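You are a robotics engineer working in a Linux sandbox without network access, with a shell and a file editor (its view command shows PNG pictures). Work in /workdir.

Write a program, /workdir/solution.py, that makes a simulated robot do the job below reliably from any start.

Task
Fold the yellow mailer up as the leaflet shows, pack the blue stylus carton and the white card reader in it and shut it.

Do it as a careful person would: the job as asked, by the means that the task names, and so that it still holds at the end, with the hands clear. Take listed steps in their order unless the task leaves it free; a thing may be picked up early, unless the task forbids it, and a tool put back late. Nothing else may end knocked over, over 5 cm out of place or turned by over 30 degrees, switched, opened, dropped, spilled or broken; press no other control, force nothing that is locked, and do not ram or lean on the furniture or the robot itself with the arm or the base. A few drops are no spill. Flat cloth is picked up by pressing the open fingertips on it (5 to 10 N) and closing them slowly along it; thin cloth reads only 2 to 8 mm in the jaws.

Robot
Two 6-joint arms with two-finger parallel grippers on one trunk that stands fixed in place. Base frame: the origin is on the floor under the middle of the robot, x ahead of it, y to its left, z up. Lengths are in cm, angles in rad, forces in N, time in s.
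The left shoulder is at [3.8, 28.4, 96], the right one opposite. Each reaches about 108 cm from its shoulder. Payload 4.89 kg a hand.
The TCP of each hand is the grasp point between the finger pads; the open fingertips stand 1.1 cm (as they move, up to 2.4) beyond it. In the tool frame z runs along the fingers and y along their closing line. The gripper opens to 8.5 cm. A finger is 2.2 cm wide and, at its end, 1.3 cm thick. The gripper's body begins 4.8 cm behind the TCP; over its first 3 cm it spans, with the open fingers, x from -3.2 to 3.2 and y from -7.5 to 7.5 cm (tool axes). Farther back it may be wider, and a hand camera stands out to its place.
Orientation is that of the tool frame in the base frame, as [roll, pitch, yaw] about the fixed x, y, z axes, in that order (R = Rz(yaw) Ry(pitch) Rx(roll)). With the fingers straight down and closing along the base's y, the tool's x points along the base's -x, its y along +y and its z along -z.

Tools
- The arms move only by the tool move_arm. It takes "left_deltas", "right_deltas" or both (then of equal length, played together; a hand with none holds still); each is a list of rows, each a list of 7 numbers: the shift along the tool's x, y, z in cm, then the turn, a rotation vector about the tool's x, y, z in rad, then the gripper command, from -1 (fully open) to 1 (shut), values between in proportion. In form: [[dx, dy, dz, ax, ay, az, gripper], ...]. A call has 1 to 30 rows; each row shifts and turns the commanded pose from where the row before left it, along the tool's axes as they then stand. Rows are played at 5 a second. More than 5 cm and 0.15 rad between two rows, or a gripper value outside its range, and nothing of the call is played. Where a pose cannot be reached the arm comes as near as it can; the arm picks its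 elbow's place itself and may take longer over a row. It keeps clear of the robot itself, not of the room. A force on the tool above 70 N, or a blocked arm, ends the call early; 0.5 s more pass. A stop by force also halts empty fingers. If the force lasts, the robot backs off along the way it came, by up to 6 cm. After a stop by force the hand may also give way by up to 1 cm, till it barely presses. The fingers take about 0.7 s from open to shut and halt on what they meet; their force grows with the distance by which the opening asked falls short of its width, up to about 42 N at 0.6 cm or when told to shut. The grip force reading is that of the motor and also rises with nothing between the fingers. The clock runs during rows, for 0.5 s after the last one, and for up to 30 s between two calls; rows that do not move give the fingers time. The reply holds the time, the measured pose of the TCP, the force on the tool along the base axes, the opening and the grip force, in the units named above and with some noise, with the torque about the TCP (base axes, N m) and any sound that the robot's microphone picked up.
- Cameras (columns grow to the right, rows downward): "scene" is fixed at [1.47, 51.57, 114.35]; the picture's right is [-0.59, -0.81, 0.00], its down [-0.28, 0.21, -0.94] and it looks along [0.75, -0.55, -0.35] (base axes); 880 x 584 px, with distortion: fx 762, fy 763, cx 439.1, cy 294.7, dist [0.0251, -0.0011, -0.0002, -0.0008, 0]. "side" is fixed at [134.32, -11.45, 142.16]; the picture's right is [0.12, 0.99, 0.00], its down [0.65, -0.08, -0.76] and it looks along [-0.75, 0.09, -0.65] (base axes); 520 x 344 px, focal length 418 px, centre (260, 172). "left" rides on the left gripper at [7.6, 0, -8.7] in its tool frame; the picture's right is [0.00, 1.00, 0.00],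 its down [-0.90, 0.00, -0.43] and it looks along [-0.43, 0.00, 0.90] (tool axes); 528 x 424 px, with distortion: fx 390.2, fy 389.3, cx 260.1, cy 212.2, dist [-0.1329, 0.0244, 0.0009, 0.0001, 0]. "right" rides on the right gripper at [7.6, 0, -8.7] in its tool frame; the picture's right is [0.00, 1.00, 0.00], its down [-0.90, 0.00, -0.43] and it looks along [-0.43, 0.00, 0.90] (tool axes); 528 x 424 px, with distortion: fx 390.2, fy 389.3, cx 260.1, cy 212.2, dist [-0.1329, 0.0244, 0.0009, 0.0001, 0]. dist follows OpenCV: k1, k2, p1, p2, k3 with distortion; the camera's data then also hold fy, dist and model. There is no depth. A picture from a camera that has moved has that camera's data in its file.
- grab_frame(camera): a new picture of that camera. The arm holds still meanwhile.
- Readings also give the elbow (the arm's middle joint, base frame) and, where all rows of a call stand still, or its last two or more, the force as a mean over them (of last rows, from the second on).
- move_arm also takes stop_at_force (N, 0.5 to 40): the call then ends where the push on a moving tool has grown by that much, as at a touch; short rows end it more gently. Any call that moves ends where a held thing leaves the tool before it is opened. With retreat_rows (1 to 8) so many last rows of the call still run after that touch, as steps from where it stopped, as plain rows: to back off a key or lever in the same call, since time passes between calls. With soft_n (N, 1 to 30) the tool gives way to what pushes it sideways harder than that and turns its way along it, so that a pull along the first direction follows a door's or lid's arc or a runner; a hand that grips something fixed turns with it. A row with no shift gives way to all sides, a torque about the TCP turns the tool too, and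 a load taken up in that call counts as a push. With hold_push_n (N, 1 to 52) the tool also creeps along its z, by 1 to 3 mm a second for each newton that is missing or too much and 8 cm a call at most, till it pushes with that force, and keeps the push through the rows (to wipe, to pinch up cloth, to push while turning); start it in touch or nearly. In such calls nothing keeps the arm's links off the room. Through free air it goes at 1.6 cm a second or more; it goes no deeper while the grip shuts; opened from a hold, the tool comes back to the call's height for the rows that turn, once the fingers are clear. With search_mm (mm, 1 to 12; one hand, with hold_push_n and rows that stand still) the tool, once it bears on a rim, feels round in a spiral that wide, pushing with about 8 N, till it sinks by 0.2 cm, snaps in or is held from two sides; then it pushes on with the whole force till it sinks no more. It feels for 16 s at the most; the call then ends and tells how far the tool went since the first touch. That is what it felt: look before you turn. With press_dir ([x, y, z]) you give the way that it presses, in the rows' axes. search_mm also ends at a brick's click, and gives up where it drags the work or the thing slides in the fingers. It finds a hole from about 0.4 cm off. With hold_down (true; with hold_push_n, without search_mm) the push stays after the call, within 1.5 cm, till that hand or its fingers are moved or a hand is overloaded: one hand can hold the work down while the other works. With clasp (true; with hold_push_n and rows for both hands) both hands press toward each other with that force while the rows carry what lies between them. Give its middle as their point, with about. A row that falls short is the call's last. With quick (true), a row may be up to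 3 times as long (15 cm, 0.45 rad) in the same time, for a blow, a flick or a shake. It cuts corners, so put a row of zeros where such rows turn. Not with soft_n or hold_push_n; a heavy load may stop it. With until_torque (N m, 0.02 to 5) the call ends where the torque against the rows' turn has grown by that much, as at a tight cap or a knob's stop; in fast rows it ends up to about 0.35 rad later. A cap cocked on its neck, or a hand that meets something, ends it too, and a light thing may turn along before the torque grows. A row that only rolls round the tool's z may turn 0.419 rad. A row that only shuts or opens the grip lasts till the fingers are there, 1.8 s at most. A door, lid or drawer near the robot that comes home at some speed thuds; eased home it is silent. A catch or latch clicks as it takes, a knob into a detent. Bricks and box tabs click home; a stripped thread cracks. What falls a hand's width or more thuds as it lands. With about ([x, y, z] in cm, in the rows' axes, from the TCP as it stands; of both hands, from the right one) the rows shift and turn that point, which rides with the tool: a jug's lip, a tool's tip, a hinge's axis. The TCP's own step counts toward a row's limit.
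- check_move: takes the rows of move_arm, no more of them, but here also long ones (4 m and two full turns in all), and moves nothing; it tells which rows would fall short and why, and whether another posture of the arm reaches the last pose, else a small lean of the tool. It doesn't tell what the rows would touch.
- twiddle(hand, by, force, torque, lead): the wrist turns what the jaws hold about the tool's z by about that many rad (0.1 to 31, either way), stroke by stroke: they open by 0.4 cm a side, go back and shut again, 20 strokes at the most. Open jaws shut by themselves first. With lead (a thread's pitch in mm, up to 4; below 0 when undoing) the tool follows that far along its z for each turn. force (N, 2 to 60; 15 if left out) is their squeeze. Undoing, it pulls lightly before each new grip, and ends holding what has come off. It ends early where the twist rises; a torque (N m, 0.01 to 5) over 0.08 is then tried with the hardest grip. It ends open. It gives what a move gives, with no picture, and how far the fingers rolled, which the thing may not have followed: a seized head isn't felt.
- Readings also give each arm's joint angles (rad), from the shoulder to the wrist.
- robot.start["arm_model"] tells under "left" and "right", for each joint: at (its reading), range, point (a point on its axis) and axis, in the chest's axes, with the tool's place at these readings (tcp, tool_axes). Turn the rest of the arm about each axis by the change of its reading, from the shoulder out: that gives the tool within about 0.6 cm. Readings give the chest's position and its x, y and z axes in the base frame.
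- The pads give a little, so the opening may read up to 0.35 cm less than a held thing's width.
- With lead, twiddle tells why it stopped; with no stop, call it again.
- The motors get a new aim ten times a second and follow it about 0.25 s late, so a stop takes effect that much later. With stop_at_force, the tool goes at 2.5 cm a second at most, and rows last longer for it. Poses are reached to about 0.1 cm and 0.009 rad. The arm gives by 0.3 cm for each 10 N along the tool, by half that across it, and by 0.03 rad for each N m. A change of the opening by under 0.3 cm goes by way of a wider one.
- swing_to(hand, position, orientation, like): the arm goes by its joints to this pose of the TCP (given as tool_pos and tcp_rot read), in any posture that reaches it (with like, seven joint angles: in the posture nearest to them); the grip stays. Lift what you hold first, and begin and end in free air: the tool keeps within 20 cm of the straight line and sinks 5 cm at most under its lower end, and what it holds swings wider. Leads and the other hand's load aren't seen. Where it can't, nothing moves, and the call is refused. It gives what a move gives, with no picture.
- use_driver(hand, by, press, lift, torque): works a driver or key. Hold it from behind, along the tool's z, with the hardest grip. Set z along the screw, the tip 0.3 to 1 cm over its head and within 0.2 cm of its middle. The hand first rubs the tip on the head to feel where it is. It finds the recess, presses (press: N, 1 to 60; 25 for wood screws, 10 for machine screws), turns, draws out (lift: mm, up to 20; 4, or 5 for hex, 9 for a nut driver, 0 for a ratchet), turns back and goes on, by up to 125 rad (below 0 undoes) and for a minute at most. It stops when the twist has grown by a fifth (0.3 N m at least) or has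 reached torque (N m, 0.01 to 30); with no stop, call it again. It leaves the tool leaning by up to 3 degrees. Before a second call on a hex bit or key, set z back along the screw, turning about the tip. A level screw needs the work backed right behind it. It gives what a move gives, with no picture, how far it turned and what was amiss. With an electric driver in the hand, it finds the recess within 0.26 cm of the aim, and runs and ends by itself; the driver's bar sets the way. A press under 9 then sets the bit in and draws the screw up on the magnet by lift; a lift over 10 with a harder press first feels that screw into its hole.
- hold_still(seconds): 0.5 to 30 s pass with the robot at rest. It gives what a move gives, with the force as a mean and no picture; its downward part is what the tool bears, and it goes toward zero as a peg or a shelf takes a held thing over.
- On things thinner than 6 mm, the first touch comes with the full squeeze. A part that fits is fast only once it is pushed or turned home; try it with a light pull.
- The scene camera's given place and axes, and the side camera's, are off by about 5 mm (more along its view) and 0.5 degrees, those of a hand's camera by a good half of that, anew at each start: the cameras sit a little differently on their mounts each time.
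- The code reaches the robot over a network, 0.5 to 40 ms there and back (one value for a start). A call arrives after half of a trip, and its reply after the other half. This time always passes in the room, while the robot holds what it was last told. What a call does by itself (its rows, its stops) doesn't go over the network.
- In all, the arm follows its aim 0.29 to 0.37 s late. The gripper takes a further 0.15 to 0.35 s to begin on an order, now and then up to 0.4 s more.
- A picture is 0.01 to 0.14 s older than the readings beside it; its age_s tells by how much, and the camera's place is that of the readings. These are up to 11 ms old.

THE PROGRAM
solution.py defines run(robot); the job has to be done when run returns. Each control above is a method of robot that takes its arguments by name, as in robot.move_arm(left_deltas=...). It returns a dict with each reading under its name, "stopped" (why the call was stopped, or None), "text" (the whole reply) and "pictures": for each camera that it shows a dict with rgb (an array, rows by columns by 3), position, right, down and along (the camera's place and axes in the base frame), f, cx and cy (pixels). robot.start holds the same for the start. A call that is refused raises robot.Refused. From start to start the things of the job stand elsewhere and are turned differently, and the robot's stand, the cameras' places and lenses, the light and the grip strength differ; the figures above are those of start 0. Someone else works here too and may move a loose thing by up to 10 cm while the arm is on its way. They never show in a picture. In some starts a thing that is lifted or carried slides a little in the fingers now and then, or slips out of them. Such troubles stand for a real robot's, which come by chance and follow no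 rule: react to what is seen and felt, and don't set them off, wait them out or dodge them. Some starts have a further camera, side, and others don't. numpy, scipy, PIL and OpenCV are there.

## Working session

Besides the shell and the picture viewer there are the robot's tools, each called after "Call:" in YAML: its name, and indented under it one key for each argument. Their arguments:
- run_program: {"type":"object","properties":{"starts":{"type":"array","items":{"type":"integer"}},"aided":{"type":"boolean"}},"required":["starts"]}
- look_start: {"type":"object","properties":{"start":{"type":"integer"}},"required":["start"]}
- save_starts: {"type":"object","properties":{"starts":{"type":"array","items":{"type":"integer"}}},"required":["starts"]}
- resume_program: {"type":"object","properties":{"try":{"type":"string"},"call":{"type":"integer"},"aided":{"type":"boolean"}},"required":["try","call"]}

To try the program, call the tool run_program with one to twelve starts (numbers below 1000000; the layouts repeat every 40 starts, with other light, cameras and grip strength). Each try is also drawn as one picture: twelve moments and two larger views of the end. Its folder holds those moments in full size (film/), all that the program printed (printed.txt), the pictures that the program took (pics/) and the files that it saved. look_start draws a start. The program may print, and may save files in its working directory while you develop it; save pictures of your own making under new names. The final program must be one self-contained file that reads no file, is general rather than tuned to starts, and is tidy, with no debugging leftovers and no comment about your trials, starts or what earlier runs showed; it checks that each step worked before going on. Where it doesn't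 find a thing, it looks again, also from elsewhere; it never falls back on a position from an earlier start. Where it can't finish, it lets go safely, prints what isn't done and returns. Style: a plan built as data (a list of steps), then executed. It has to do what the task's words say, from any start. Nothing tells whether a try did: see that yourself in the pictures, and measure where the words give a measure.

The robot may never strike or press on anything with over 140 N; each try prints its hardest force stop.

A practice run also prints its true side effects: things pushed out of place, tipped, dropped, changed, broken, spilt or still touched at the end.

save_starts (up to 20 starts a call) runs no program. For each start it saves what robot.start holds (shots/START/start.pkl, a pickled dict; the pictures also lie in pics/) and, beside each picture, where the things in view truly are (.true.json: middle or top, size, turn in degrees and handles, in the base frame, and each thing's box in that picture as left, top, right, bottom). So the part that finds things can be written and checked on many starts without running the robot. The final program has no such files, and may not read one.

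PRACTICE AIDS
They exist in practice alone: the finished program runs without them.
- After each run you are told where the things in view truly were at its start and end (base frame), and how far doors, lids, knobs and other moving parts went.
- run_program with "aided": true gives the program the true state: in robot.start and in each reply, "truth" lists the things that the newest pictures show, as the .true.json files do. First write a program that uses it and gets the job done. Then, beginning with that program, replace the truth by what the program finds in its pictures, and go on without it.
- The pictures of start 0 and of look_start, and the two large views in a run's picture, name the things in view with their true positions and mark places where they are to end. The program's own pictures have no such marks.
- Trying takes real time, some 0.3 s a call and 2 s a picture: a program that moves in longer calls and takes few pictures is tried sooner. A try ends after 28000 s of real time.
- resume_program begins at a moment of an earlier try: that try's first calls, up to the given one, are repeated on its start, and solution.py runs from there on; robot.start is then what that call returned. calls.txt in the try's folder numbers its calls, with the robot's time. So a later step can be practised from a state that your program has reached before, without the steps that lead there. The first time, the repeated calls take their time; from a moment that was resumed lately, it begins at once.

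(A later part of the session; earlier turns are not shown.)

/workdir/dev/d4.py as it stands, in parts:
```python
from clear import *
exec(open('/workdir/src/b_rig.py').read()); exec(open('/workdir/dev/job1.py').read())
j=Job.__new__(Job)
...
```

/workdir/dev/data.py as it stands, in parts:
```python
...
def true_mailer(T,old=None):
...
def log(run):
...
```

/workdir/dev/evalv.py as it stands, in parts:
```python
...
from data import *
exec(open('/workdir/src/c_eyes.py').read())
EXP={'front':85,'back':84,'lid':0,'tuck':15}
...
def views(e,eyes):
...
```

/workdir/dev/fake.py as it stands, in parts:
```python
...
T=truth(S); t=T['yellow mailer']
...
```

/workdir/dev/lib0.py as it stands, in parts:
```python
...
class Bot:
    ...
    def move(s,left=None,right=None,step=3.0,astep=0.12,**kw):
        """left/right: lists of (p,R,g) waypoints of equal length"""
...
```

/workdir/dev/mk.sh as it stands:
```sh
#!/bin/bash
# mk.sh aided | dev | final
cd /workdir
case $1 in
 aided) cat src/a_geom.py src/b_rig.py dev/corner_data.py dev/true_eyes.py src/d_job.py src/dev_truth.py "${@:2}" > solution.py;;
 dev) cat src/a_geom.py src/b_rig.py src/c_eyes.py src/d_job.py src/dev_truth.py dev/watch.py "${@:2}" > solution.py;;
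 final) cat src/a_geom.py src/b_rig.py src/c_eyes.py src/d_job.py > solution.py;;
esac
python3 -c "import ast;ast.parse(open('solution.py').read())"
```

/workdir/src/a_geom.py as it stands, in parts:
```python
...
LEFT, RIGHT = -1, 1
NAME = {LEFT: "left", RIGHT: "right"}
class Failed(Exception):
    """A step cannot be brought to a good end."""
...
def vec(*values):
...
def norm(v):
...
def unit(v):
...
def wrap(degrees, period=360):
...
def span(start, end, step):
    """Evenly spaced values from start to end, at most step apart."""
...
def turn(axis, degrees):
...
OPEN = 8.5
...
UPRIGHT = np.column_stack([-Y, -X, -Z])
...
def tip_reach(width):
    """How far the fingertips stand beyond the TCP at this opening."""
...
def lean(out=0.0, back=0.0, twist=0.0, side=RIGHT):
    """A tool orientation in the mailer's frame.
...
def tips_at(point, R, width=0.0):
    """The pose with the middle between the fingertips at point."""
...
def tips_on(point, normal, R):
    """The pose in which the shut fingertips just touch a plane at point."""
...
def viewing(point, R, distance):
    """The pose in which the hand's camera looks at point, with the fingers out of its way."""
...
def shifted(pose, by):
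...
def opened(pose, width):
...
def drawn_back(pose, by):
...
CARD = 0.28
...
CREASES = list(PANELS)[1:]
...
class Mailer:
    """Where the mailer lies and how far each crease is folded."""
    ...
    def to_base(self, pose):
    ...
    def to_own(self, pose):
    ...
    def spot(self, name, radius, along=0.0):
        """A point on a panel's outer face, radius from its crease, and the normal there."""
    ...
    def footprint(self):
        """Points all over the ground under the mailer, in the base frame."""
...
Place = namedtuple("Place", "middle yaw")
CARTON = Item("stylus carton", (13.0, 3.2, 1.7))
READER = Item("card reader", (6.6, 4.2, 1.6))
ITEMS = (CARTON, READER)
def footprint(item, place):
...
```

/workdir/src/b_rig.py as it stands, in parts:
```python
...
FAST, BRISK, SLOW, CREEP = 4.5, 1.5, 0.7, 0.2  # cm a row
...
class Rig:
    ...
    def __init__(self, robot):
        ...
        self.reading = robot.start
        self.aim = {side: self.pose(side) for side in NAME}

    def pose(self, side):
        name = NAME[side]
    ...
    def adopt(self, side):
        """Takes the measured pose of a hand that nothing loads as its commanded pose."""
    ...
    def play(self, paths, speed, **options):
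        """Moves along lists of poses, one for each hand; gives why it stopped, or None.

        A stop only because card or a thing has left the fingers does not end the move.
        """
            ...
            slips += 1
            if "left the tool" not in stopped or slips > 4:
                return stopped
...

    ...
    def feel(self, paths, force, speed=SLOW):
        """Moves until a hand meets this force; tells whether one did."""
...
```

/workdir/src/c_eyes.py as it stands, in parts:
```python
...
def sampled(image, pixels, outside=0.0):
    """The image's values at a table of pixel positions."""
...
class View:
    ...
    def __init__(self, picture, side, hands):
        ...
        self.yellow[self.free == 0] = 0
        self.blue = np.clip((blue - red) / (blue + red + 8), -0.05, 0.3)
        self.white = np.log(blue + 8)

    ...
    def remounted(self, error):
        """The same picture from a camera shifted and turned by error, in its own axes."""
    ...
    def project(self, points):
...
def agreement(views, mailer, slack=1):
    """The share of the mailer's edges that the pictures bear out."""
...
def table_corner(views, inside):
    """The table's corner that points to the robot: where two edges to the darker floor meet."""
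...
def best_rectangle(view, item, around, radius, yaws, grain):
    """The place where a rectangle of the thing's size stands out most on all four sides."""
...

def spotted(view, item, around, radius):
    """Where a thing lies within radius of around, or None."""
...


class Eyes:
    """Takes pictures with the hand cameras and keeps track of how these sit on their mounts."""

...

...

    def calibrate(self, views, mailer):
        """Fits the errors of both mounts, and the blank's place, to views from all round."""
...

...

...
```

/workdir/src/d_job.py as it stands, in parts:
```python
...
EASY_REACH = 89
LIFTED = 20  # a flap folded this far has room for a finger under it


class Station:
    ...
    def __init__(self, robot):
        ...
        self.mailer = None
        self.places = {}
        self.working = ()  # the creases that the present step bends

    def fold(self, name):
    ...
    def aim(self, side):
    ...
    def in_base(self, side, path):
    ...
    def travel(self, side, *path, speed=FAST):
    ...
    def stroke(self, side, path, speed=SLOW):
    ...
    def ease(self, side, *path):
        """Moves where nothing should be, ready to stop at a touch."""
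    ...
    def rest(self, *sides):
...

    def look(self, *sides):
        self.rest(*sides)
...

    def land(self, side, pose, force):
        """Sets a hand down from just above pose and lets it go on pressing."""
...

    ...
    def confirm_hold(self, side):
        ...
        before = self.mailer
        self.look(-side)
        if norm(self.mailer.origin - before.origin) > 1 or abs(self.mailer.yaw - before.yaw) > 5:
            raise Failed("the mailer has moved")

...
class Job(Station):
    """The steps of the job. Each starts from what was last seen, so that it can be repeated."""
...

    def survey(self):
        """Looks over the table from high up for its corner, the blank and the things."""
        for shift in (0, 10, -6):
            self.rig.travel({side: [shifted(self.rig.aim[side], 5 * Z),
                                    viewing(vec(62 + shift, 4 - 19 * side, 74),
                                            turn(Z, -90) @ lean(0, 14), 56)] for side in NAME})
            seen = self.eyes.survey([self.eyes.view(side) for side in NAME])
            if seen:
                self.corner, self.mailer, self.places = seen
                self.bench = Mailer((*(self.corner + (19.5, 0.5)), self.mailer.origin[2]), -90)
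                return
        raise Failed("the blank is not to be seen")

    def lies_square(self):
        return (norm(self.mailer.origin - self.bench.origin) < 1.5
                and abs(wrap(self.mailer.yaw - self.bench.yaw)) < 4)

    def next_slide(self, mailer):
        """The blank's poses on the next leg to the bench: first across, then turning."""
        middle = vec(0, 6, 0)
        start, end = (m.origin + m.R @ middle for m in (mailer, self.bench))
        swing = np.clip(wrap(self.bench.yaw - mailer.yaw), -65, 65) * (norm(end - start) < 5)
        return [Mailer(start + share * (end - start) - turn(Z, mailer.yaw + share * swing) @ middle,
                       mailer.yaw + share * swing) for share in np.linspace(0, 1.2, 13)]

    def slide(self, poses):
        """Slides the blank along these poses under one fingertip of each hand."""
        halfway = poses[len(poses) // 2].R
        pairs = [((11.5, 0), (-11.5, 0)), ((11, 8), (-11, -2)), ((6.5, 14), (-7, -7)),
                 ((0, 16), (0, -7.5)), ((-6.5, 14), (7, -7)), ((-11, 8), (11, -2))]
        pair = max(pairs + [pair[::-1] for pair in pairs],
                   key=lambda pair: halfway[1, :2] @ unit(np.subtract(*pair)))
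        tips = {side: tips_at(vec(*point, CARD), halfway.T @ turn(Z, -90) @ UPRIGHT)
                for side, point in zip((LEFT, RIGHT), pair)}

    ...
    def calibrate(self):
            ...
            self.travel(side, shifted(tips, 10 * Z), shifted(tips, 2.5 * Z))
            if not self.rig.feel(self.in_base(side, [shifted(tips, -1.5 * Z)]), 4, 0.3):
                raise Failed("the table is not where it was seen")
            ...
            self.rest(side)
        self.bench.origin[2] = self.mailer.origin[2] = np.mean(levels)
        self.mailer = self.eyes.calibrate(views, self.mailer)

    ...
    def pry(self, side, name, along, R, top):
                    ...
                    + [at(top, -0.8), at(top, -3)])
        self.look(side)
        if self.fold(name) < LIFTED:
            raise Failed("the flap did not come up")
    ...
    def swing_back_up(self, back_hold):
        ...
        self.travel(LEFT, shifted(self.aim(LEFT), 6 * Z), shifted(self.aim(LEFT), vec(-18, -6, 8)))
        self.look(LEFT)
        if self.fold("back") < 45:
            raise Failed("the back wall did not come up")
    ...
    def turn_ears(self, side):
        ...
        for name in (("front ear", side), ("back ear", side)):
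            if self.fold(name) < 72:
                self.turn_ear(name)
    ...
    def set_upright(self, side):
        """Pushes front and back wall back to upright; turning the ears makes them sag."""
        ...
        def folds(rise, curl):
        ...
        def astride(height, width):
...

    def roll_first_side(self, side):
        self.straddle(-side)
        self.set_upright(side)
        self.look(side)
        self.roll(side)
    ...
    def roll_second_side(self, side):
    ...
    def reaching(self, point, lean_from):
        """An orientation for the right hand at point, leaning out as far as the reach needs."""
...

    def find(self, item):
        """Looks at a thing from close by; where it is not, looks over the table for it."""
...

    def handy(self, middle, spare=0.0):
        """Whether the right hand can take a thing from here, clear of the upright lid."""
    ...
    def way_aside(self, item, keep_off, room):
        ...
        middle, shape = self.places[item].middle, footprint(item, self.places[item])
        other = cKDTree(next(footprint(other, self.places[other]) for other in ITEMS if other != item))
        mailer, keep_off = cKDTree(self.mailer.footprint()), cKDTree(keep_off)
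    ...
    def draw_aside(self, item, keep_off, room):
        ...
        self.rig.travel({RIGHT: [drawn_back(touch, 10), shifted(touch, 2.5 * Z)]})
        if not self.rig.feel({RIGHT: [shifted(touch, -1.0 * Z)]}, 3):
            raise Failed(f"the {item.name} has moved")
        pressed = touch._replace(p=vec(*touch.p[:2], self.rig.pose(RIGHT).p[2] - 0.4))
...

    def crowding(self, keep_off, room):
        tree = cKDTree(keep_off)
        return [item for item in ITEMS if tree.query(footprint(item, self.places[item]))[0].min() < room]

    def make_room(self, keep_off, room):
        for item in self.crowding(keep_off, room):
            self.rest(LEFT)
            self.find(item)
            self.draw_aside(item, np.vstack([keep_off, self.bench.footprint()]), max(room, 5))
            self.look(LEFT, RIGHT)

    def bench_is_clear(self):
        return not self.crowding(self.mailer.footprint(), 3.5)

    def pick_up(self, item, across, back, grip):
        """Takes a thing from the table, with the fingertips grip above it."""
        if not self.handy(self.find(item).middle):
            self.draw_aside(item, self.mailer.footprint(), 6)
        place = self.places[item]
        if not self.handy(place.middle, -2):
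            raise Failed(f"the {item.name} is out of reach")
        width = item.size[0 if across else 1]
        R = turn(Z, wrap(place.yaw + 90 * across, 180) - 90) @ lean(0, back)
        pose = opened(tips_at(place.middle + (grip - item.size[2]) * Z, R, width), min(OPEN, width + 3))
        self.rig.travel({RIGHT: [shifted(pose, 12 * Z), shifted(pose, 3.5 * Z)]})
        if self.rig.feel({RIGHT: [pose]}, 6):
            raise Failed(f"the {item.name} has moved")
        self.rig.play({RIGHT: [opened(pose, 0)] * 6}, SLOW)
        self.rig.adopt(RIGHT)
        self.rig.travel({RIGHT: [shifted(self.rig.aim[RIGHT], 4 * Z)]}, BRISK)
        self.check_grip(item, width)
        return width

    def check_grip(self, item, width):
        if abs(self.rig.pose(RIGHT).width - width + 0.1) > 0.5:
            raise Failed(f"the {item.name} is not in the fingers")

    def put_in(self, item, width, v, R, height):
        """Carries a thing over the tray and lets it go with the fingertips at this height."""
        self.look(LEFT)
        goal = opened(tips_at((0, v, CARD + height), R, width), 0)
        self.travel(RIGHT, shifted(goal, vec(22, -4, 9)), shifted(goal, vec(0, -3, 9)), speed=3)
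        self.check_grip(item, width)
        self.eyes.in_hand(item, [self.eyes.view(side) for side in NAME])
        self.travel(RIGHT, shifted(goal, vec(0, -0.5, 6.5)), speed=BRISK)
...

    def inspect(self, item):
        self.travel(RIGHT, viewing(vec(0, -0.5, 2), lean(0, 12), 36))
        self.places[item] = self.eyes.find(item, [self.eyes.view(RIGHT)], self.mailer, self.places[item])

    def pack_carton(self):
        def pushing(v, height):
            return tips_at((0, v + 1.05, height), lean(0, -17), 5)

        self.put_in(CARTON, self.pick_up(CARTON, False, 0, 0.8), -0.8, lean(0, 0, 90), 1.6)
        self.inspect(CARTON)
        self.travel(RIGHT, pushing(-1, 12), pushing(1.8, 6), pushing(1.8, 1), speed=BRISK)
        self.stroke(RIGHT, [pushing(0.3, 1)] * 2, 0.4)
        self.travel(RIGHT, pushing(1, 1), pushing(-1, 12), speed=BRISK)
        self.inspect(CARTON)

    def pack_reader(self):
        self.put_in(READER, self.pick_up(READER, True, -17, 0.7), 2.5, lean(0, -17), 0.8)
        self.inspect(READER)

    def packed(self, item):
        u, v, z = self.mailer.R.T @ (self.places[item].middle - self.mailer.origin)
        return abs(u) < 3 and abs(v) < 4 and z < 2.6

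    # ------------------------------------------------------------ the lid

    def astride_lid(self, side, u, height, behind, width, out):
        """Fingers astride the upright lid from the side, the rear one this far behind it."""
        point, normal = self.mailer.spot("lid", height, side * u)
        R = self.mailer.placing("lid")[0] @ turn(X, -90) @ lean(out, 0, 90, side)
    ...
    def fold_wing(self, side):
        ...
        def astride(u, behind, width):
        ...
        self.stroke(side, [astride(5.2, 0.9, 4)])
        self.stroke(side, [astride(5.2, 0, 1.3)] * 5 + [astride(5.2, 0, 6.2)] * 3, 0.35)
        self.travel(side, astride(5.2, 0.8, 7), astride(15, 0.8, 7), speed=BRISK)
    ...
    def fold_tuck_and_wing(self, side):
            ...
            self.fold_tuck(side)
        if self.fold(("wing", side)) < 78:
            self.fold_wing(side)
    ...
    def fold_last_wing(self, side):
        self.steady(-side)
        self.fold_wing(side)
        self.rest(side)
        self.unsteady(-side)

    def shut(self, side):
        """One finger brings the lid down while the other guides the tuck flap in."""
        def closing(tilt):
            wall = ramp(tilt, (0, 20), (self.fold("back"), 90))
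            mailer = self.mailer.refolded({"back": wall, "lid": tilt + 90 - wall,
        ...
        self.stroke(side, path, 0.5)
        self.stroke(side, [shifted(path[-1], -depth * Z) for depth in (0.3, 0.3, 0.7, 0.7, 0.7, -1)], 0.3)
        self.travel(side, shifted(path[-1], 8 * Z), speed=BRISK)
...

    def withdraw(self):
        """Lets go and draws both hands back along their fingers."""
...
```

```bash
cd /workdir; cat > dev/evali.py <<'EOF'
from evalv import *
from lay import truth
IT={'stylus carton':(CARTON,'blue stylus carton'),'card reader':(READER,'white card reader')}
def two(v,item,around,radius):
    s0,p=best_rectangle(v,item,around,radius,range(0,180,6),0.2+radius/400)
    return s0,*best_rectangle(v,item,p.middle,0.8,p.yaw+np.arange(-5,6),0.06)
for run in sys.argv[1].split(','):
    L=log(run); eyes=Eyes(None)
    for i,e in enumerate(L):
        if e['kind']=='calibrate': eyes.calibrate(views(e,eyes),true_mailer(e['T']))
        if e['kind'] in('find','survey'):
          for v in views(e,eyes)[-1:]:
            out=[]
            for item,key in IT.values():
                t=e['T'][key]; c=vec(*t['centre'][:2],t['foot_top_z'][1]); t0=time.time()
                s0,s,p=two(v,item,c+(3,-2,0),12 if e['kind']=='find' else 30); d=turn(Z,t['yaw']).T@(p.middle-c)
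                out.append(f"{'*' if e['item']==item.name else ' '}{s0:.2f} {s:.2f} {d[:2]} {wrap(p.yaw-t['yaw'],180):.0f} px{v.project(c).astype(int)} {time.time()-t0:.1f}s")
            print(i,*(o.ljust(58) for o in out))
EOF
cd dev; OMP_NUM_THREADS=1 python3 evali.py 035_start7,035_start34,035_start38
```

```text
0  0.00 0.00 [  5.87 -65.17] 43 px[327 441] 1.2s              0.45 0.48 [0.01 0.35] 1 px[232 383] 1.3s                 
27 *0.20 0.25 [0.17 0.14] -2 px[258 210] 0.9s                  0.02 0.02 [ 7.2  -3.93] -46 px[89 13] 0.8s               
28 *0.18 0.21 [ 0.23 -0.04] 4 px[201 347] 0.7s                 0.52 0.53 [0.12 0.18] 0 px[ 88 211] 0.7s                 
29 *0.22 0.26 [0.21 0.03] 0 px[259 210] 0.7s                   0.03 0.03 [  4.37 -10.93] -83 px[107  31] 0.8s           
31 *0.23 0.27 [0.21 0.03] -1 px[254 213] 0.8s                  0.03 0.03 [  3.81 -11.34] -77 px[96 29] 0.6s             
32 *0.26 0.27 [ 0.1  -0.03] 0 px[246 232] 0.8s                 0.52 0.53 [0.12 0.18] 0 px[ 80 194] 0.9s                 
35 *0.07 0.09 [-0.   -0.07] 0 px[257 208] 2.2s                 0.00 0.00 [-23.85  32.23] 73 px[ -9 449] 0.6s            
36 *0.06 0.08 [-0.06 -0.07] 0 px[260 197] 0.8s                 0.00 0.00 [-23.85  32.23] 73 px[ -4 448] 0.7s            
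38  0.00 0.00 [-29.08  27.6 ] 83 px[ 643 -105] 0.7s           *0.48 0.53 [0.06 0.07] 0 px[257 212] 0.7s                 
41  0.06 0.09 [-0.06 -0.01] 0 px[259 199] 0.7s                *1.00 1.00 [-0.28  0.02] -7 px[259 244] 0.7s              
0  0.00 0.00 [-52.16 -39.51] -15 px[284 411] 1.3s             0.42 0.44 [ 0.04 -0.36] 1 px[314 346] 1.3s               
27 *0.23 0.27 [0.22 0.08] 0 px[255 214] 0.6s                   0.51 0.55 [ 0.05 -0.01] 0 px[358  99] 0.8s               
28 *0.25 0.28 [0.32 0.13] 1 px[263 227] 0.7s                   0.50 0.53 [ 0.05 -0.01] 0 px[392 188] 0.8s               
31 *0.06 0.07 [ 0.07 -0.18] 0 px[256 210] 0.7s                 0.00 0.00 [-37.55 -14.04] -33 px[ 98 447] 0.6s           
32 *0.06 0.08 [ 0.07 -0.07] 0 px[255 202] 0.7s                 0.00 0.00 [-37.55 -14.04] -33 px[ 97 448] 0.6s           
34  0.00 0.00 [-31.38  24.96] 88 px[644  -6] 0.8s             *0.43 0.47 [-0.01  0.05] 0 px[256 211] 0.7s               
37  0.07 0.09 [ 0.07 -0.13] 0 px[254 202] 0.7s                *0.91 0.98 [-0.22 -0.07] -1 px[255 247] 0.7s              
0  0.02 0.02 [-0.59  1.55] 20 px[290 410] 1.3s                0.18 0.13 [27.33  1.98] -11 px[390 395] 1.1s             
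3  0.23 0.28 [0.16 0.11] -1 px[ 66 153] 0.8s                 *0.46 0.48 [ 0.06 -0.3 ] 0 px[256 211] 0.8s               
4  0.25 0.26 [0.46 0.05] -2 px[315 337] 0.7s                 *0.53 0.55 [ 0.01 -0.29] 0 px[261 208] 0.9s               
```

```bash
cd /workdir; cp src/d_job.py dev/d_job_035.py; python3 - <<'EOF'
def rep(s,a,b,n=1):
    assert s.count(a)>=1,a
    return s.replace(a,b)
def cut(s,a,b,new):
    i=s.index(a); j=s.index(b,i); return s[:i]+new+s[j:]
s=open('/workdir/src/c_eyes.py').read()
s=rep(s,"(blue + red + 8), -0.05, 0.3)","(blue + red + 8), -0.3, 0.3)")
s=cut(s,"def spotted","class Eyes",'''def spotted(views, item, around, radius):
    """Where a thing lies within radius of around, or None."""
    found = []
    for view in views:
        _, rough = best_rectangle(view, item, around, radius, range(0, 180, 6), 0.2 + radius / 400)
        found.append(best_rectangle(view, item, rough.middle, 0.8, rough.yaw + np.arange(-5, 6), 0.06))
    score, place = max(found, key=lambda pair: pair[0])
    return place if score > 0.22 else None


def carton_offset(view, hand, depth):
    """How far toward the camera the held carton's middle is; its bottom is depth beyond the TCP."""
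    xs, ys = np.meshgrid(span(2.5, 11, 0.05), span(-1.2, 1.2, 0.2))
    points = hand.p + np.dstack([xs, ys, np.full_like(xs, depth)]) @ hand.R.T
    blue = sampled(view.blue, view.project(points)).mean(axis=0)
    fall = blue[:-6] - blue[6:]
    return xs[0, np.argmax(fall) + 3] - CARTON.size[0] / 2 if fall.max() > 0.2 else None


''')
open('/workdir/src/c_eyes.py','w').write(s)

s=open('/workdir/src/b_rig.py').read()
s=rep(s,'''        self.aim = {side: self.pose(side) for side in NAME}
''','''        self.aim = {side: self.pose(side) for side in NAME}
        self.taken_at = None  # while the right hand carries a thing, the pose in which it took it
''')
s=rep(s,"A stop only because card or a thing has left the fingers does not end the move.","A stop only because card has left the fingers does not end the move.")
s=rep(s,'''not in stopped or slips > 4:''','''not in stopped or slips > 4 or self.taken_at:''')
open('/workdir/src/b_rig.py','w').write(s)

s=open('/workdir/src/d_job.py').read()
s=rep(s,'''LIFTED = 20  # a flap folded this far has room for a finger under it
''','''USUAL_TABLE_HEIGHT = 75
LIFTED = 17  # a flap folded this far has room for a finger under it
WING_SET = 87
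''')
s=rep(s,'''        self.working = ()  # the creases that the present step bends
''','''        self.pinches = dict.fromkeys(NAME, 0)  # how often each wing has been squeezed
''')
s=cut(s,"    def look(self","    def land",'''    def overlook(self, points, back):
        """Pictures of these points of the table from high up, one for each hand named."""
        R = turn(Z, -90) @ lean(0, back)
        self.rig.travel({side: [shifted(self.rig.aim[side], 4 * Z), viewing(point, R, 55)]
                         for side, point in points.items()})
        return [self.eyes.view(side) for side in points]

    def glance(self, side, expected=None):
        """Looks at the mailer with the hand that is free."""
        self.rest(side)
        seen = self.eyes.refit([self.eyes.view(side)], self.mailer, expected or {})
        if not seen:
            raise Failed("the mailer is not to be seen")
        self.mailer = seen

    def look(self, expected=None):
        """Looks with both hands at the mailer, and at the things that lie near it."""
        self.rest(LEFT, RIGHT)
        views = [self.eyes.view(side) for side in NAME]
        seen = self.eyes.refit(views, self.mailer, expected or {})
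        if not seen:
            views = self.overlook({side: self.bench.origin + (6, -14 * side, 0) for side in NAME}, 14)
            seen = self.eyes.refit(views, self.mailer, expected or {})
        if not seen:
            raise Failed("the mailer is not to be seen")
        self.mailer = seen
        for item in self.crowding(seen.footprint(), 14):
            self.places[item] = spotted(views, item, self.places[item].middle, 12) or self.places[item]

    def own_place(self, item):
        return self.mailer.R.T @ (self.places[item].middle - self.mailer.origin)

    def in_tray(self, item):
        return item in self.packed_things

    def crowding(self, keep_off, room):
        """The things on the table that are nearer than room to these points."""
        tree = cKDTree(keep_off)
        return [item for item, place in self.places.items()
                if item not in self.stowed and tree.query(footprint(item, place))[0].min() < room]

'''.replace('''    def in_tray(self, item):
        return item in self.packed_things

''','').replace('''    def own_place(self, item):
        return self.mailer.R.T @ (self.places[item].middle - self.mailer.origin)

''',''))
s=rep(s,'''        self.places = {}
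''','''        self.places = {}  # where the things were last seen
        self.stowed = {}  # the same in the mailer's frame, for those seen in its tray
''')
s=rep(s,"        self.look(-side)\n        if norm(self.mailer.origin - before.origin) > 1 or abs(self.mailer.yaw - before.yaw) > 5:","        self.glance(-side)\n        if norm(self.mailer.origin - before.origin) > 1 or abs(wrap(self.mailer.yaw - before.yaw)) > 5:")
s=cut(s,"    def survey(self","    def next_slide",'''    def survey(self):
        """Looks over the table from high up for the blank, the table's corner and the things."""
        for ahead in (62, 70, 55):
            views = self.overlook({side: vec(ahead, 4 - 17 * side, USUAL_TABLE_HEIGHT) for side in NAME}, 14)
            self.mailer = self.eyes.find_blank(views, Mailer((ahead, 0, USUAL_TABLE_HEIGHT), 0))
            self.corner = self.mailer and table_corner(views, self.mailer.origin)
            if self.corner is not None:
                break
        else:
            raise Failed("the blank is not to be seen")
        x, y = self.corner + (19.5, 0.5)
        self.bench = Mailer((min(x, 62), y, self.mailer.origin[2]), -90)
        self.search(ITEMS)

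    def search(self, items):
        """Looks over the table, from one place after another, until it has seen these things."""
        missing = list(items)
        for offset in ((50, -19), (36, -12), (60, -10), (58, -32), (25, 4)):
            point = vec(*(self.corner + offset), self.bench.origin[2])
            views = self.overlook({RIGHT: point}, -5)
            for item in list(missing):
                if place := spotted(views, item, point + item.size[2] * Z, 28):
                    self.places[item] = place
                    missing.remove(item)
            if not missing:
                return
        raise Failed(f"the {missing[0].name} is not to be seen")

    def lies_square(self, slack=1.0):
        return (norm(self.mailer.origin - self.bench.origin) < 1.5 * slack
                and abs(wrap(self.mailer.yaw - self.bench.yaw)) < 4 * slack)

''')
s=cut(s,"    def slide(self","    def calibrate",'''    def sliding_tips(self, heading):
        """Where the fingertips bear on the mailer to slide it, while it is turned by heading."""
        if max(self.mailer.folds.values()) > LIFTED:
            return {side: tips_on(self.mailer.spot(("top", side), 0.35, -1.5)[0] if self.rolled(side)
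                                  else vec(11.5 * side, -0.8, CARD), Z, lean(8, -12, 0, side))
                    for side in NAME}
        pairs = [((11.5, 0), (-11.5, 0)), ((11, 8), (-11, -2)), ((6.5, 14), (-7, -7)),
                 ((0, 16), (0, -7.5)), ((-6.5, 14), (7, -7)), ((-11, 8), (11, -2))]
        pair = max(pairs + [pair[::-1] for pair in pairs],
                   key=lambda pair: heading[1, :2] @ unit(np.subtract(*pair)))
        return {side: tips_at(vec(*point, CARD), heading.T @ turn(Z, -90) @ UPRIGHT)
                for side, point in zip((LEFT, RIGHT), pair)}

    def slide(self, poses):
        """Slides the mailer along these poses under one fingertip of each hand."""
        tips = self.sliding_tips(poses[len(poses) // 2].R)

        def paths(*stages):
            return {side: [mailer.to_base(shifted(tips[side], height * Z)) for mailer, height in stages]
                    for side in NAME}

        self.rig.travel(paths((poses[0], 12), (poses[0], 2.5)))
        if not self.rig.feel(paths((poses[0], -2)), 5):
            raise Failed("the mailer is not where it was seen")
        level = np.mean([poses[0].to_own(self.rig.pose(side)).p[2] - tips[side].p[2] for side in NAME])
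        self.rig.play(paths(*((mailer, level - 0.5) for mailer in poses[:1] + poses + poses[-1:])), 1.2)
        self.rig.travel(paths((poses[-1], 3)), BRISK)
        self.mailer = poses[-3]

    def lay_square(self):
        for _ in range(8):
            if self.lies_square():
                return
            self.make_room(np.vstack([m.footprint() for m in self.next_slide(self.mailer)[::2]]), 1.5)
            self.slide(self.next_slide(self.mailer))
            self.look()

    def clear_bench(self):
        self.make_room(self.mailer.footprint(), 6)

    def bench_is_clear(self):
        return not self.crowding(self.mailer.footprint(), 3.5)

    def get_ready(self):
        """Puts right what someone may have moved since the mailer was laid out."""
        if not self.lies_square(2.5):
            self.lay_square()
        if not self.rolled(RIGHT):
            self.make_room(self.mailer.footprint(), 3)

''')
s=rep(s,'''mailer.yaw + share * swing) for share''','''mailer.yaw + share * swing, mailer.folds) for share''')
s=rep(s,"[shifted(tips, -1.5 * Z)]), 4, 0.3)","[shifted(tips, -2 * Z)]), 4, 0.3)")
s=rep(s,'''        self.bench.origin[2] = self.mailer.origin[2] = np.mean(levels)
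''','''        if np.ptp(levels) > 0.15:
            raise Failed("the hands felt different heights")
        self.bench.origin[2] = self.mailer.origin[2] = np.mean(levels)
        self.places = {item: place._replace(middle=vec(*place.middle[:2], np.mean(levels) + item.size[2]))
                       for item, place in self.places.items()}
''')
s=rep(s,'''        self.look(side)
        if self.fold(name) < LIFTED:''','''        self.glance(side, {name: 28})
        if self.fold(name) < LIFTED:''')
s=rep(s,'''        self.look(LEFT)
        if self.fold("back") < 45:''','''        self.glance(LEFT, {"front": self.fold("front"), "back": 58, "tuck": 15})
        if self.fold("back") < 45:''')
s=rep(s,'''        self.set_upright(side)
        self.look(side)''','''        self.set_upright(side)
        self.glance(side, {"front": 86, "back": 85})''')
s=rep(s,'''    def roll_first_side''','''    def rolled(self, side):
        outer, top, inner = map(self.fold, side_wall(side))
        return outer > 80 and top + inner > 145

    def roll_first_side''')
s=cut(s,"    def find(self, item","    def handy",'''    def inspect(self, item):
        """Looks into the tray for a thing; tells whether it lies there."""
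        self.rest(LEFT)
        self.travel(RIGHT, viewing(vec(0, -0.5, 2), lean(0, 12), 36))
        middle = self.mailer.origin + (CARD + item.size[2]) * Z
        place = spotted([self.eyes.view(RIGHT)], item, middle, 6)
        self.stowed.pop(item, None)
        if place:
            self.places[item] = place
            self.stowed[item] = Place(self.mailer.R.T @ (place.middle - self.mailer.origin),
                                      wrap(place.yaw - self.mailer.yaw, 180))
        return place is not None

    def find(self, item):
        """Looks at a thing from close by; where it is not, looks over the table for it."""
        for _ in range(4):
            middle = vec(*self.places[item].middle[:2], self.bench.origin[2] + item.size[2])
            self.rig.travel({RIGHT: [viewing(middle, self.reaching(middle, 94), 36)]})
            place = spotted([self.eyes.view(RIGHT)], item, middle, 12)
            if not place:
                self.search([item])
                continue
            self.places[item] = place
            if norm(place.middle - middle) < 5:
                return place
        raise Failed(f"the {item.name} is not to be seen")

''')
s=rep(s,'''        other = cKDTree(next(footprint(other, self.places[other]) for other in ITEMS if other != item))''','''        other = cKDTree(np.vstack([footprint(other, self.places[other]) for other in ITEMS if other != item]))''')
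s=rep(s,"[shifted(touch, -1.0 * Z)]}, 3):\n            raise Failed(f\"the {item.name} has moved\")","[shifted(touch, -1.0 * Z)]}, 3):\n            raise Failed(f\"the {item.name} has moved\")")
s=cut(s,"    def crowding(self, keep_off, room):\n        tree","    # ------------------------------------------------------------ the lid",'''    def make_room(self, keep_off, room):
        for item in self.crowding(keep_off, room):
            self.rest(LEFT)
            self.find(item)
            if item in self.crowding(keep_off, room):
                self.draw_aside(item, np.vstack([keep_off, self.bench.footprint()]), max(room, 5))
            self.look()

    def grasp(self, item, pose):
        """Comes down round a thing, shuts the fingers on it and checks that they have it."""
        wide = opened(pose, min(OPEN, pose.width + 3))
        self.rig.travel({RIGHT: [shifted(wide, 12 * Z), shifted(wide, 3.5 * Z)]})
        if self.rig.feel({RIGHT: [wide]}, 6):
            raise Failed(f"the {item.name} has moved")
        self.rig.play({RIGHT: [opened(pose, 0)] * 6}, SLOW)
        self.rig.adopt(RIGHT)
        self.rig.taken_at = pose
        self.check_grip(item)

    def has_grip(self):
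        return abs(self.rig.pose(RIGHT).width - self.rig.taken_at.width + 0.1) < 0.5

    def check_grip(self, item):
        if not self.has_grip():
            raise Failed(f"the {item.name} is not in the fingers")

    def pick_up(self, item, across, back, grip):
        """Takes a thing from the table, with the fingertips grip above the table."""
        for _ in range(3):
            if self.handy(self.find(item).middle):
                break
            self.draw_aside(item, self.mailer.footprint(), 6)
        place = self.places[item]
        if not self.handy(place.middle, -2):
            raise Failed(f"the {item.name} is out of reach")
        R = turn(Z, wrap(place.yaw + 90 * across, 180) - 90) @ lean(0, back)
        self.grasp(item, tips_at(place.middle + (grip - item.size[2]) * Z, R, item.size[0 if across else 1]))
        self.rig.travel({RIGHT: [shifted(self.rig.aim[RIGHT], 2 * Z)]}, BRISK)
        self.check_grip(item)

    def bring_over(self, item, v, R, height):
        """Carries a thing to above its place in the tray; gives the pose in which to let it go."""
        self.glance(LEFT)
        goal = opened(tips_at((0, v, CARD + height), R, self.rig.taken_at.width), 0)
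        self.places[item] = self.places[item]._replace(middle=self.mailer.to_base(shifted(goal, 20 * X)).p)
        self.travel(RIGHT, shifted(goal, vec(22, -3, 7)), shifted(goal, vec(0, -1.5, 7)), speed=3)
        self.check_grip(item)
        return goal

    def release(self, goal):
        """Lowers the held thing to goal, or until it touches, and opens the fingers a little."""
        self.rig.feel(self.in_base(RIGHT, [shifted(goal, 1.2 * Z), goal, goal]), 5)
        loose = opened(self.aim(RIGHT), self.rig.taken_at.width + 0.6)
        self.rig.taken_at = None
        self.stroke(RIGHT, [loose] * 4)
        self.travel(RIGHT, shifted(loose, vec(0, -0.3, 7)), shifted(loose, vec(0, -3, 12)), speed=BRISK)

    def carton_into_tray(self):
        grip = 0.6
        self.pick_up(CARTON, False, 0, grip)
        goal = self.bring_over(CARTON, -0.8, lean(0, 0, 90), 1.5)
        offset = carton_offset(self.eyes.view(RIGHT), self.rig.pose(RIGHT), tip_reach(CARTON.size[1]) + grip)
        if offset is None or abs(offset) > 2.5:
            raise Failed("the carton sits badly in the fingers")
        goal = shifted(goal, -offset * X)
        self.travel(RIGHT, shifted(goal, vec(0, -0.3, 6.5)), speed=BRISK)
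        self.release(goal)

    def centre_carton(self):
        """Takes the carton again where it lies in the tray, and sets it square in the middle."""
        (u, v, _), yaw = self.stowed[CARTON]
        width = CARTON.size[1]
        taking = tips_at((u, np.clip(v, -1.6, 0.5), CARD + 1), turn(Z, np.clip(yaw, -15, 15)) @ lean(0, 0, 90), width)
        self.travel(RIGHT, opened(shifted(taking, vec(0, -2, 12)), width + 1.4), opened(shifted(taking, 6 * Z), width + 1.4))
        self.ease(RIGHT, opened(taking, width + 1.4))
        self.stroke(RIGHT, [opened(taking, 0)] * 5)
        goal = opened(tips_at((0, -0.8, CARD + 1.1), lean(0, 0, 90), width), 0)
        self.stroke(RIGHT, [opened(shifted(taking, 0.3 * Z), 0), goal, goal] + [opened(goal, width + 0.6)] * 4)
        self.travel(RIGHT, *(opened(shifted(goal, by), width + 0.6) for by in (7 * Z, vec(0, -3, 12))), speed=BRISK)

    def nudge_carton(self):
        """Pushes the carton toward the front wall, to leave room for the reader behind it."""
        def pushing(v, height):
            return tips_at((0, v + 1.05, height), lean(0, -17), 5)

        behind = min(3, self.stowed[CARTON].middle[1] + 2.6)
        self.travel(RIGHT, pushing(-1, 12), pushing(behind, 6), speed=BRISK)
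        self.ease(RIGHT, pushing(behind, 1))
        self.stroke(RIGHT, [pushing(0.3, 1)] * 2, 0.4)
        self.travel(RIGHT, pushing(1, 1), pushing(-1, 12), speed=BRISK)

    def pack_carton(self):
        if CARTON not in self.stowed:
            self.carton_into_tray()
        if self.inspect(CARTON) and (abs(self.stowed[CARTON].middle[0]) > 0.45 or self.stowed[CARTON].middle[1] < -2.6):
            self.centre_carton()
            self.inspect(CARTON)
        if CARTON in self.stowed:
            self.nudge_carton()
            self.inspect(CARTON)

    def carton_is_packed(self):
        if CARTON not in self.stowed:
            return False
        (u, v, _), yaw = self.stowed[CARTON]
        return abs(u) < 0.6 and -2.7 < v < -1 and abs(yaw) < 8

    def pack_reader(self):
        self.pick_up(READER, True, -17, 0.7)
        goal = self.bring_over(READER, 2.5, lean(0, -17), 0.8)
        self.travel(RIGHT, shifted(goal, vec(0, -0.5, 6.5)), speed=BRISK)
        self.release(goal)
        self.inspect(READER)

    def reader_is_packed(self):
        return READER in self.stowed

''')
s=rep(s,'''        self.stroke(side, [astride(5.2, 0, 1.3)] * 5''','''        gap = max(0.6, 1.1 - 0.15 * self.pinches[side])
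        self.pinches[side] += 1
        self.stroke(side, [astride(5.2, 0, gap)] * 5''')
s=rep(s,'''        if self.fold(("wing", side)) < 78:''','''        if self.fold(("wing", side)) < WING_SET:''')
s=cut(s,'''        self.steady(-side)
        start = min(self.fold("lid")''','''        self.stroke(side, [shifted(path[-1], -depth''','''        self.steady(-side)
        start = min(self.fold("lid") + self.fold("back") - 100, 30)
        path = [closing(tilt) for tilt in span(start, 42, 5)]
        self.travel(side, shifted(path[0], vec(12 * side, 0, 7)), shifted(path[0], 6 * Z), path[0])
        if self.rig.feel(self.in_base(side, path), 8, 0.5):
            raise Failed("a wing has caught on a side wall")
        path = [closing(tilt) for tilt in (*span(44, 58, 1.5), *span(60, 90, 3))]
        self.stroke(side, path, 0.5)
''')
s=s[:s.index("    def withdraw")]+'''    def put_back(self):
        """Sets what the right hand still carries down where it was taken."""
        self.rig.adopt(RIGHT)
        if self.has_grip():
            down, up = opened(self.rig.taken_at, 0), self.rig.aim[RIGHT]
            self.rig.play({RIGHT: [up, shifted(down, (up.p[2] - down.p[2]) * Z), shifted(down, 2 * Z)]}, 3)
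            self.rig.feel({RIGHT: [down, down]}, 5)
        self.rig.taken_at = None

    def withdraw(self):
        """Lets go and draws both hands back along their fingers."""
        if self.rig.taken_at:
            self.put_back()
        for side in NAME:
            self.rig.adopt(side)
            pose = opened(self.rig.aim[side], min(OPEN, self.rig.pose(side).width + 1.5))
            if pose.p[2] < USUAL_TABLE_HEIGHT + 25:
                self.rig.play({side: [pose] * 4 + [drawn_back(pose, 9)]}, BRISK)


def side_wall(side):
    return ("outer", side), ("top", side), ("inner", side)


def ears(side, angle):
    return {("front ear", side): angle, ("back ear", side): angle}


def both(name, angle):
    return {(name, side): angle for side in NAME}


def rolled_wall(side):
    return dict(zip(side_wall(side), (90, 85, 95))) | ears(side, 90)


# ---------------------------------------------------------------- the plan

# "usual" holds the angles at which a step leaves the creases that it bends. It is done when
# those under "least" are seen folded that far and its check, if it has one, holds.
Step = namedtuple("Step", "title action usual least check", defaults=({}, {}, None))
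SAGGED = {"front": 76, "back": 72}
TRIES = 4

PLAN = [
    Step("find the blank and the things", Job.survey, check=lambda job: len(job.places) == len(ITEMS)),
    Step("lay the blank square", Job.lay_square, check=Job.lies_square),
    Step("take its measure", Job.calibrate, check=lambda job: job.eyes.calibrated),
    Step("clear room around it", Job.clear_bench, check=Job.bench_is_clear),
    Step("raise the front wall", Job.raise_front, {"front": 86} | both("front ear", -30), {"front": 80}),
    Step("raise the back wall", Job.raise_back,
         {"front": 84, "back": 84, "lid": 0, "tuck": 15} | both("back ear", -10), {"back": 79}),
    Step("turn the right ears in", lambda job: job.turn_ears(RIGHT), SAGGED | ears(RIGHT, 81), ears(RIGHT, 70)),
    Step("turn the left ears in", lambda job: job.turn_ears(LEFT), SAGGED | ears(LEFT, 81), ears(LEFT, 70)),
    Step("roll the left wall over its ears", lambda job: job.roll_first_side(LEFT),
         rolled_wall(LEFT), check=lambda job: job.rolled(LEFT)),
    Step("roll the right wall over its ears", lambda job: job.roll_second_side(RIGHT),
         rolled_wall(RIGHT), check=lambda job: job.rolled(RIGHT)),
    Step("pack the stylus carton", Job.pack_carton, check=Job.carton_is_packed),
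    Step("pack the card reader", Job.pack_reader, check=Job.reader_is_packed),
    Step("fold the tuck flap and the left wing", lambda job: job.fold_tuck_and_wing(LEFT),
         {"back": 85, "lid": 0, "tuck": 68, ("wing", LEFT): 92}, {"tuck": 58, ("wing", LEFT): WING_SET}),
    Step("fold the right wing", lambda job: job.fold_last_wing(RIGHT),
         {"back": 85, "lid": 0, ("wing", RIGHT): 92}, {("wing", RIGHT): WING_SET}),
    Step("shut the lid", lambda job: job.shut(RIGHT),
         {"front": 85, "back": 90, "lid": 90, "tuck": 88}, {"lid": 82, "tuck": 80}),
]


def is_done(job, step):
    return (all(job.fold(name) >= angle for name, angle in step.least.items())
            and (step.check is None or step.check(job)))


def carry_out(job, step):
    """Does a step, looks at the outcome, and tries again until it is right."""
    for _ in range(TRIES):
        if is_done(job, step):
            return
        try:
            if job.eyes.calibrated:
                job.get_ready()
            step.action(job)
        except Failed as mishap:
            print(f"{step.title}: {mishap}")
            job.withdraw()
        if job.bench:
            job.look(step.usual)
    if not is_done(job, step):
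        raise Failed(f"still not right after {TRIES} tries")


def run(robot):
    job, todo = Job(robot), list(PLAN)
    try:
        while todo:
            carry_out(job, todo[0])
            todo.pop(0)
        print("The mailer is folded, packed and shut.")
    except (Failed, robot.Refused) as mishap:
        job.withdraw()
        print(f"Stopped: {mishap}. Not done: {'; '.join(step.title for step in todo)}.")
'''
s=rep(s,"if self.fold(name) < 72:","if self.fold(name) < 70:")
open('/workdir/src/d_job.py','w').write(s)
EOF
cat > dev/watch.py <<'EOF'


# ---- DEV: compare the eyes with the truth
def _watch():
    import time
    S={}
    v0,r0,c0,f0,sp0,co0,off0=Eyes.view,Eyes.refit,Eyes.calibrate,Eyes.find_blank,spotted,carry_out,carton_offset
    KEY={CARTON:'blue stylus carton',READER:'white card reader'}
    def view(s,side):
        v=v0(s,side); spy=S['spy']=s.rig.robot
        v.rec=dict(n=spy.n,side=side,hands=[[*s.rig.pose(k).p,*s.rig.pose(k).R.ravel(),s.rig.pose(k).width] for k in NAME]); spy.log('view',[v.rec]); return v
    def cmp(s,views,m,tag,force=False):
        spy=s.rig.robot
        if 'yellow mailer' not in spy.T: return
        if m is None: print('   LOST',tag,spy.n); return
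        t=spy.mailer(); d=t.R.T@(m.origin-t.origin); a=agreement(views,m,1 if s.calibrated else 4)
        bad=[f"{nm(n)}{m.folds[n]:.0f}/{t.folds[n]:.0f}" for n in CREASES if abs(m.folds[n]-t.folds[n])>(25 if n[0] in('top','inner') and t.folds[n]>60 else 5) and abs(m.folds[n]-t.folds[n]-S.get(n,0))>3 and not S.update({n:m.folds[n]-t.folds[n]})]
        lim=.22 if s.calibrated else 1.0
        if force or bad or a<.8 or abs(d[:2]).max()>lim or abs(wrap(m.yaw-t.yaw))>1.3: print(f"   eye#{spy.n} {tag} a{a:.2f} d({d[0]:.2f},{d[1]:.2f},{d[2]:.2f},{wrap(m.yaw-t.yaw):.1f})",*bad)
    def refit(s,views,mailer,expected):
        m=r0(s,views,mailer,expected); spy=s.rig.robot
        spy.log('refit',[v.rec for v in views],mailer,expected,expected=dict(expected),errors=dict(s.errors))
        if 'yellow mailer' in spy.T: spy.show('')
        cmp(s,views,m,str(len(views))); return m
    def calibrate(s,views,mailer):
        s.rig.robot.log('calibrate',[v.rec for v in views],mailer); m=c0(s,views,mailer); cmp(s,[v.remounted(s.errors[v.side]) for v in views],m,'cal'); return m
    def find_blank(s,views,guess):
        m=f0(s,views,guess); s.rig.robot.log('survey',[v.rec for v in views]); cmp(s,views,m,'survey'); return m
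    def spotted_(views,item,around,radius):
        p=sp0(views,item,around,radius); spy=S['spy']; spy.log('find',[v.rec for v in views],None,(),item,around=around,radius=radius); t=spy.T.get(KEY[item])
        if t:
            c=vec(*t['centre'][:2],t['foot_top_z'][1]); was=S.get(item)
            if was is None or norm(c-was)>.5: S[item]=c; print('   ',item.name[:6],c,t['yaw'],*(('tilt',t['tilt']) if t['tilt'] else ()),*(('own',spy.mailer().R.T@(c-spy.mailer().origin)) if radius==6 else ()))
            if p is None:
                if len(views)==1: print('   not seen',item.name,spy.n,radius)
            elif norm(p.middle-c)>(1.5 if radius>6 else .35): print('   item err',item.name,spy.n,p.middle-c)
        return p
    def off(view,hand,depth):
        o=off0(view,hand,depth); t=S['spy'].T.get(KEY[CARTON])
        if t: print('    offset',o and round(o,2),'true',hand.R.T@(vec(*t['centre'])-hand.p),t['tilt'])
        return o
    def carry(job,step):
        co0(job,step)
        if step is PLAN[0]: print('corner',job.corner)
    Eyes.view,Eyes.refit,Eyes.calibrate,Eyes.find_blank=view,refit,calibrate,find_blank
    globals().update(spotted=spotted_,carry_out=carry,carton_offset=off)
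_watch()
EOF
dev/mk.sh dev; cat dev/fake.py
```

```text
"""offline smoke test: kinematic robot, scripted folds; reports reach and clearance of free moves"""
import sys,inspect,pickle; sys.path[:0]=['/workdir/src','/workdir/dev']
import clear as C
from lay import truth
for f in('a_geom.py','b_rig.py','d_job.py'): exec(compile(open('/workdir/src/'+f).read(),f,'exec'))
S=int(sys.argv[1]); CORNER=vec(*map(float,sys.argv[2:4])); VERB=len(sys.argv)>4
T=truth(S); t=T['yellow mailer']
class W:
    m=Mailer([*t['centre'][:2],74],t['yaw']); places={i:Place(vec(*T[n]['centre'][:2],74+i.size[2]),T[n]['yaw']) for i,n in((CARTON,'blue stylus carton'),(READER,'white card reader'))}
def stack(): return {f.function:f.frame.f_locals for f in inspect.stack(0)}
GAPS={}
class Fake:
    Refused=KeyError
    def __init__(s):
        s.start=pickle.load(open(f'/workdir/shots/{S}/start.pkl','rb')); s.P={k:Pose(vec(*s.start[NAME[k]+'_tool_pos']),Rotation.from_euler('xyz',s.start[NAME[k]+'_tcp_rot']).as_matrix(),8.5) for k in NAME}
        s.K={k:C.Kin(s.start['arm_model'][NAME[k]]) for k in NAME}; s.q={k:s.K[k].at.copy() for k in NAME}; s.t=0; s.calls=0; s.said=set()
    def say(s,key,*a):
        if key not in s.said: s.said.add(key); print('     ',*key,*a)
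    def move_arm(s,**kw):
        st=stack(); fn=[f for f in st if hasattr(Job,f) and f not in('travel','stroke','ease','look','rest')][:1]+[f for f in('rest','ease','stroke') if f in st][:1]; fn='/'.join(fn); s.calls+=1; stopped=None
        ln=[f.lineno for f in inspect.stack(0) if f.function==fn.split('/')[0]][:1]
        rows={k:kw[NAME[k]+'_deltas'] for k in NAME if NAME[k]+'_deltas' in kw}; n=len(next(iter(rows.values()))); assert 1<=n<=30
        cl=C.cloud(W.m) if VERB else None
        for i in range(n):
            d=0
            for k in rows:
                r=np.array(rows[k][i]); assert norm(r[:3])<=5 and norm(r[3:6])<=.15,(fn,r); p=s.P[k]; d=max(d,norm(r[:3]))
                s.P[k]=p=Pose(p.p+p.R@r[:3],p.R@Rotation.from_rotvec(r[3:6]).as_matrix(),(1-r[6])*4.25)
                q,ok=s.K[k].ik(p.p,p.R,s.q[k]); s.q[k]=q if ok and q[2]>.05 else s.q[k]
                if not ok or np.any(q<s.K[k].rng[:,0]) or np.any(q>s.K[k].rng[:,1]): s.say((fn,k,'REACH'),ok,q,p.p)
                for what,g in (C.room_gaps(C.arm_points(s.K[k],q),CORNER)|{'stretch':81.7-norm(np.subtract(*s.K[k].fk(q)[2][[3,1]])-unit(s.K[k].fk(q)[3][1])*(np.subtract(*s.K[k].fk(q)[2][[3,1]])@s.K[k].fk(q)[3][1]))}).items():
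                    key=(fn.split('/')[0],*ln,NAME[k],what)
                    if g<4: GAPS[key]=min(g,GAPS.get(key,9))
                if VERB and 'travel' in st and i%2 and d>1e-3:
                    v=C.vs_mailer(W.m.to_own(p),W.m,cl)[0]
                    if v[0]<-.05: s.say((fn,*ln,k,'hits',C.nm(v[2])),v[1],round(v[0],1))
            if VERB and i%2 and norm(s.P[1].p-s.P[-1].p)<30:
                v=C.vs_hand(s.P[1],s.P[-1])
                if v[0]<1.5: s.say((fn,*ln,'hands'),v)
            s.t+=max(.2,d/2.5 if 'stop_at_force' in kw else 0)
            if 'stop_at_force' in kw and any(f in st for f in('slide','calibrate','draw_aside')) and 'ease' not in st:
                top=75.65 if 'draw_aside' in st else 74.28
                if min(s.P[k].p[2]-2.41 for k in rows)<top: stopped='force'; break
        s.t+=.5
        rep={'stopped':stopped,'text':'heard: click' if 'lock' in st else ''}
        for k in NAME:
            w=s.P[k].width
            if k==RIGHT and ('pick_up' in st or 'put_in' in st): w=max(w,3.1 if 'pack_carton' in st else 6.5)
            rep|={NAME[k]+'_tool_pos':s.P[k].p,NAME[k]+'_tcp_rot':Rotation.from_matrix(s.P[k].R).as_euler('xyz'),NAME[k]+'_width':w,NAME[k]+'_ft_force':[0,0,0]}
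        return rep
def after(name,effect):
    f=getattr(Job,name)
    def g(s,*a): r=f(s,*a); effect(s,*a); return r
    setattr(Job,name,g)
def F(d): W.m=W.m.refolded(d)
def slid(s,poses): W.m=poses[9]; print('   slid',W.m.origin,W.m.yaw)
after('slide',slid)
after('overfold',lambda s,side,*a:F({'front':86,('front ear',1):-30,('front ear',-1):-30} if side==RIGHT else {'back':84,('back ear',1):-10,('back ear',-1):-10}))
after('set_upright',lambda s,n:F({'front':87,'back':85})); after('turn_ear',lambda s,n:F({n:82,n[0].split()[0]:73})); after('roll',lambda s,side:F(dict(zip(side_wall(side),(90,88,92)))))
after('fold_tuck',lambda s,side:F({'tuck':70})); after('fold_wing',lambda s,side:F({('wing',side):87})); after('shut',lambda s,side:F({'lid':90,'back':90,'tuck':90}))
class Eyes:
    def __init__(s,rig): s.calibrated=False; s.n=0; s.rig=rig
    def view(s,side): s.n+=1
    def survey(s,v): return CORNER,W.m,dict(W.places)
    def calibrate(s,v,m): s.calibrated=True; return W.m
    def refit(s,v,m,*a):
        st=stack()
        if 'pry' in st: F({st['pry']['name']:31})
        elif 'swing_back_up' in st and 'hold' not in st: F({'back':57,'tuck':16})
        if 'carry_out' in st and len([f for f in st if hasattr(Job,f)])==1: print(st['carry_out']['step'].title,f't={s.rig.robot.t:.0f} calls={s.rig.robot.calls} pics={s.n}')
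        return W.m
    def find(s,item,v,m,near):
        if 'draw_aside' in stack(): print('   ',item.name,near.middle)
        return near
    def in_hand(s,*a): pass
run(Fake())

print('GAPS','; '.join(f'{" ".join(map(str,k))} {v:.1f}' for k,v in GAPS.items()))
```

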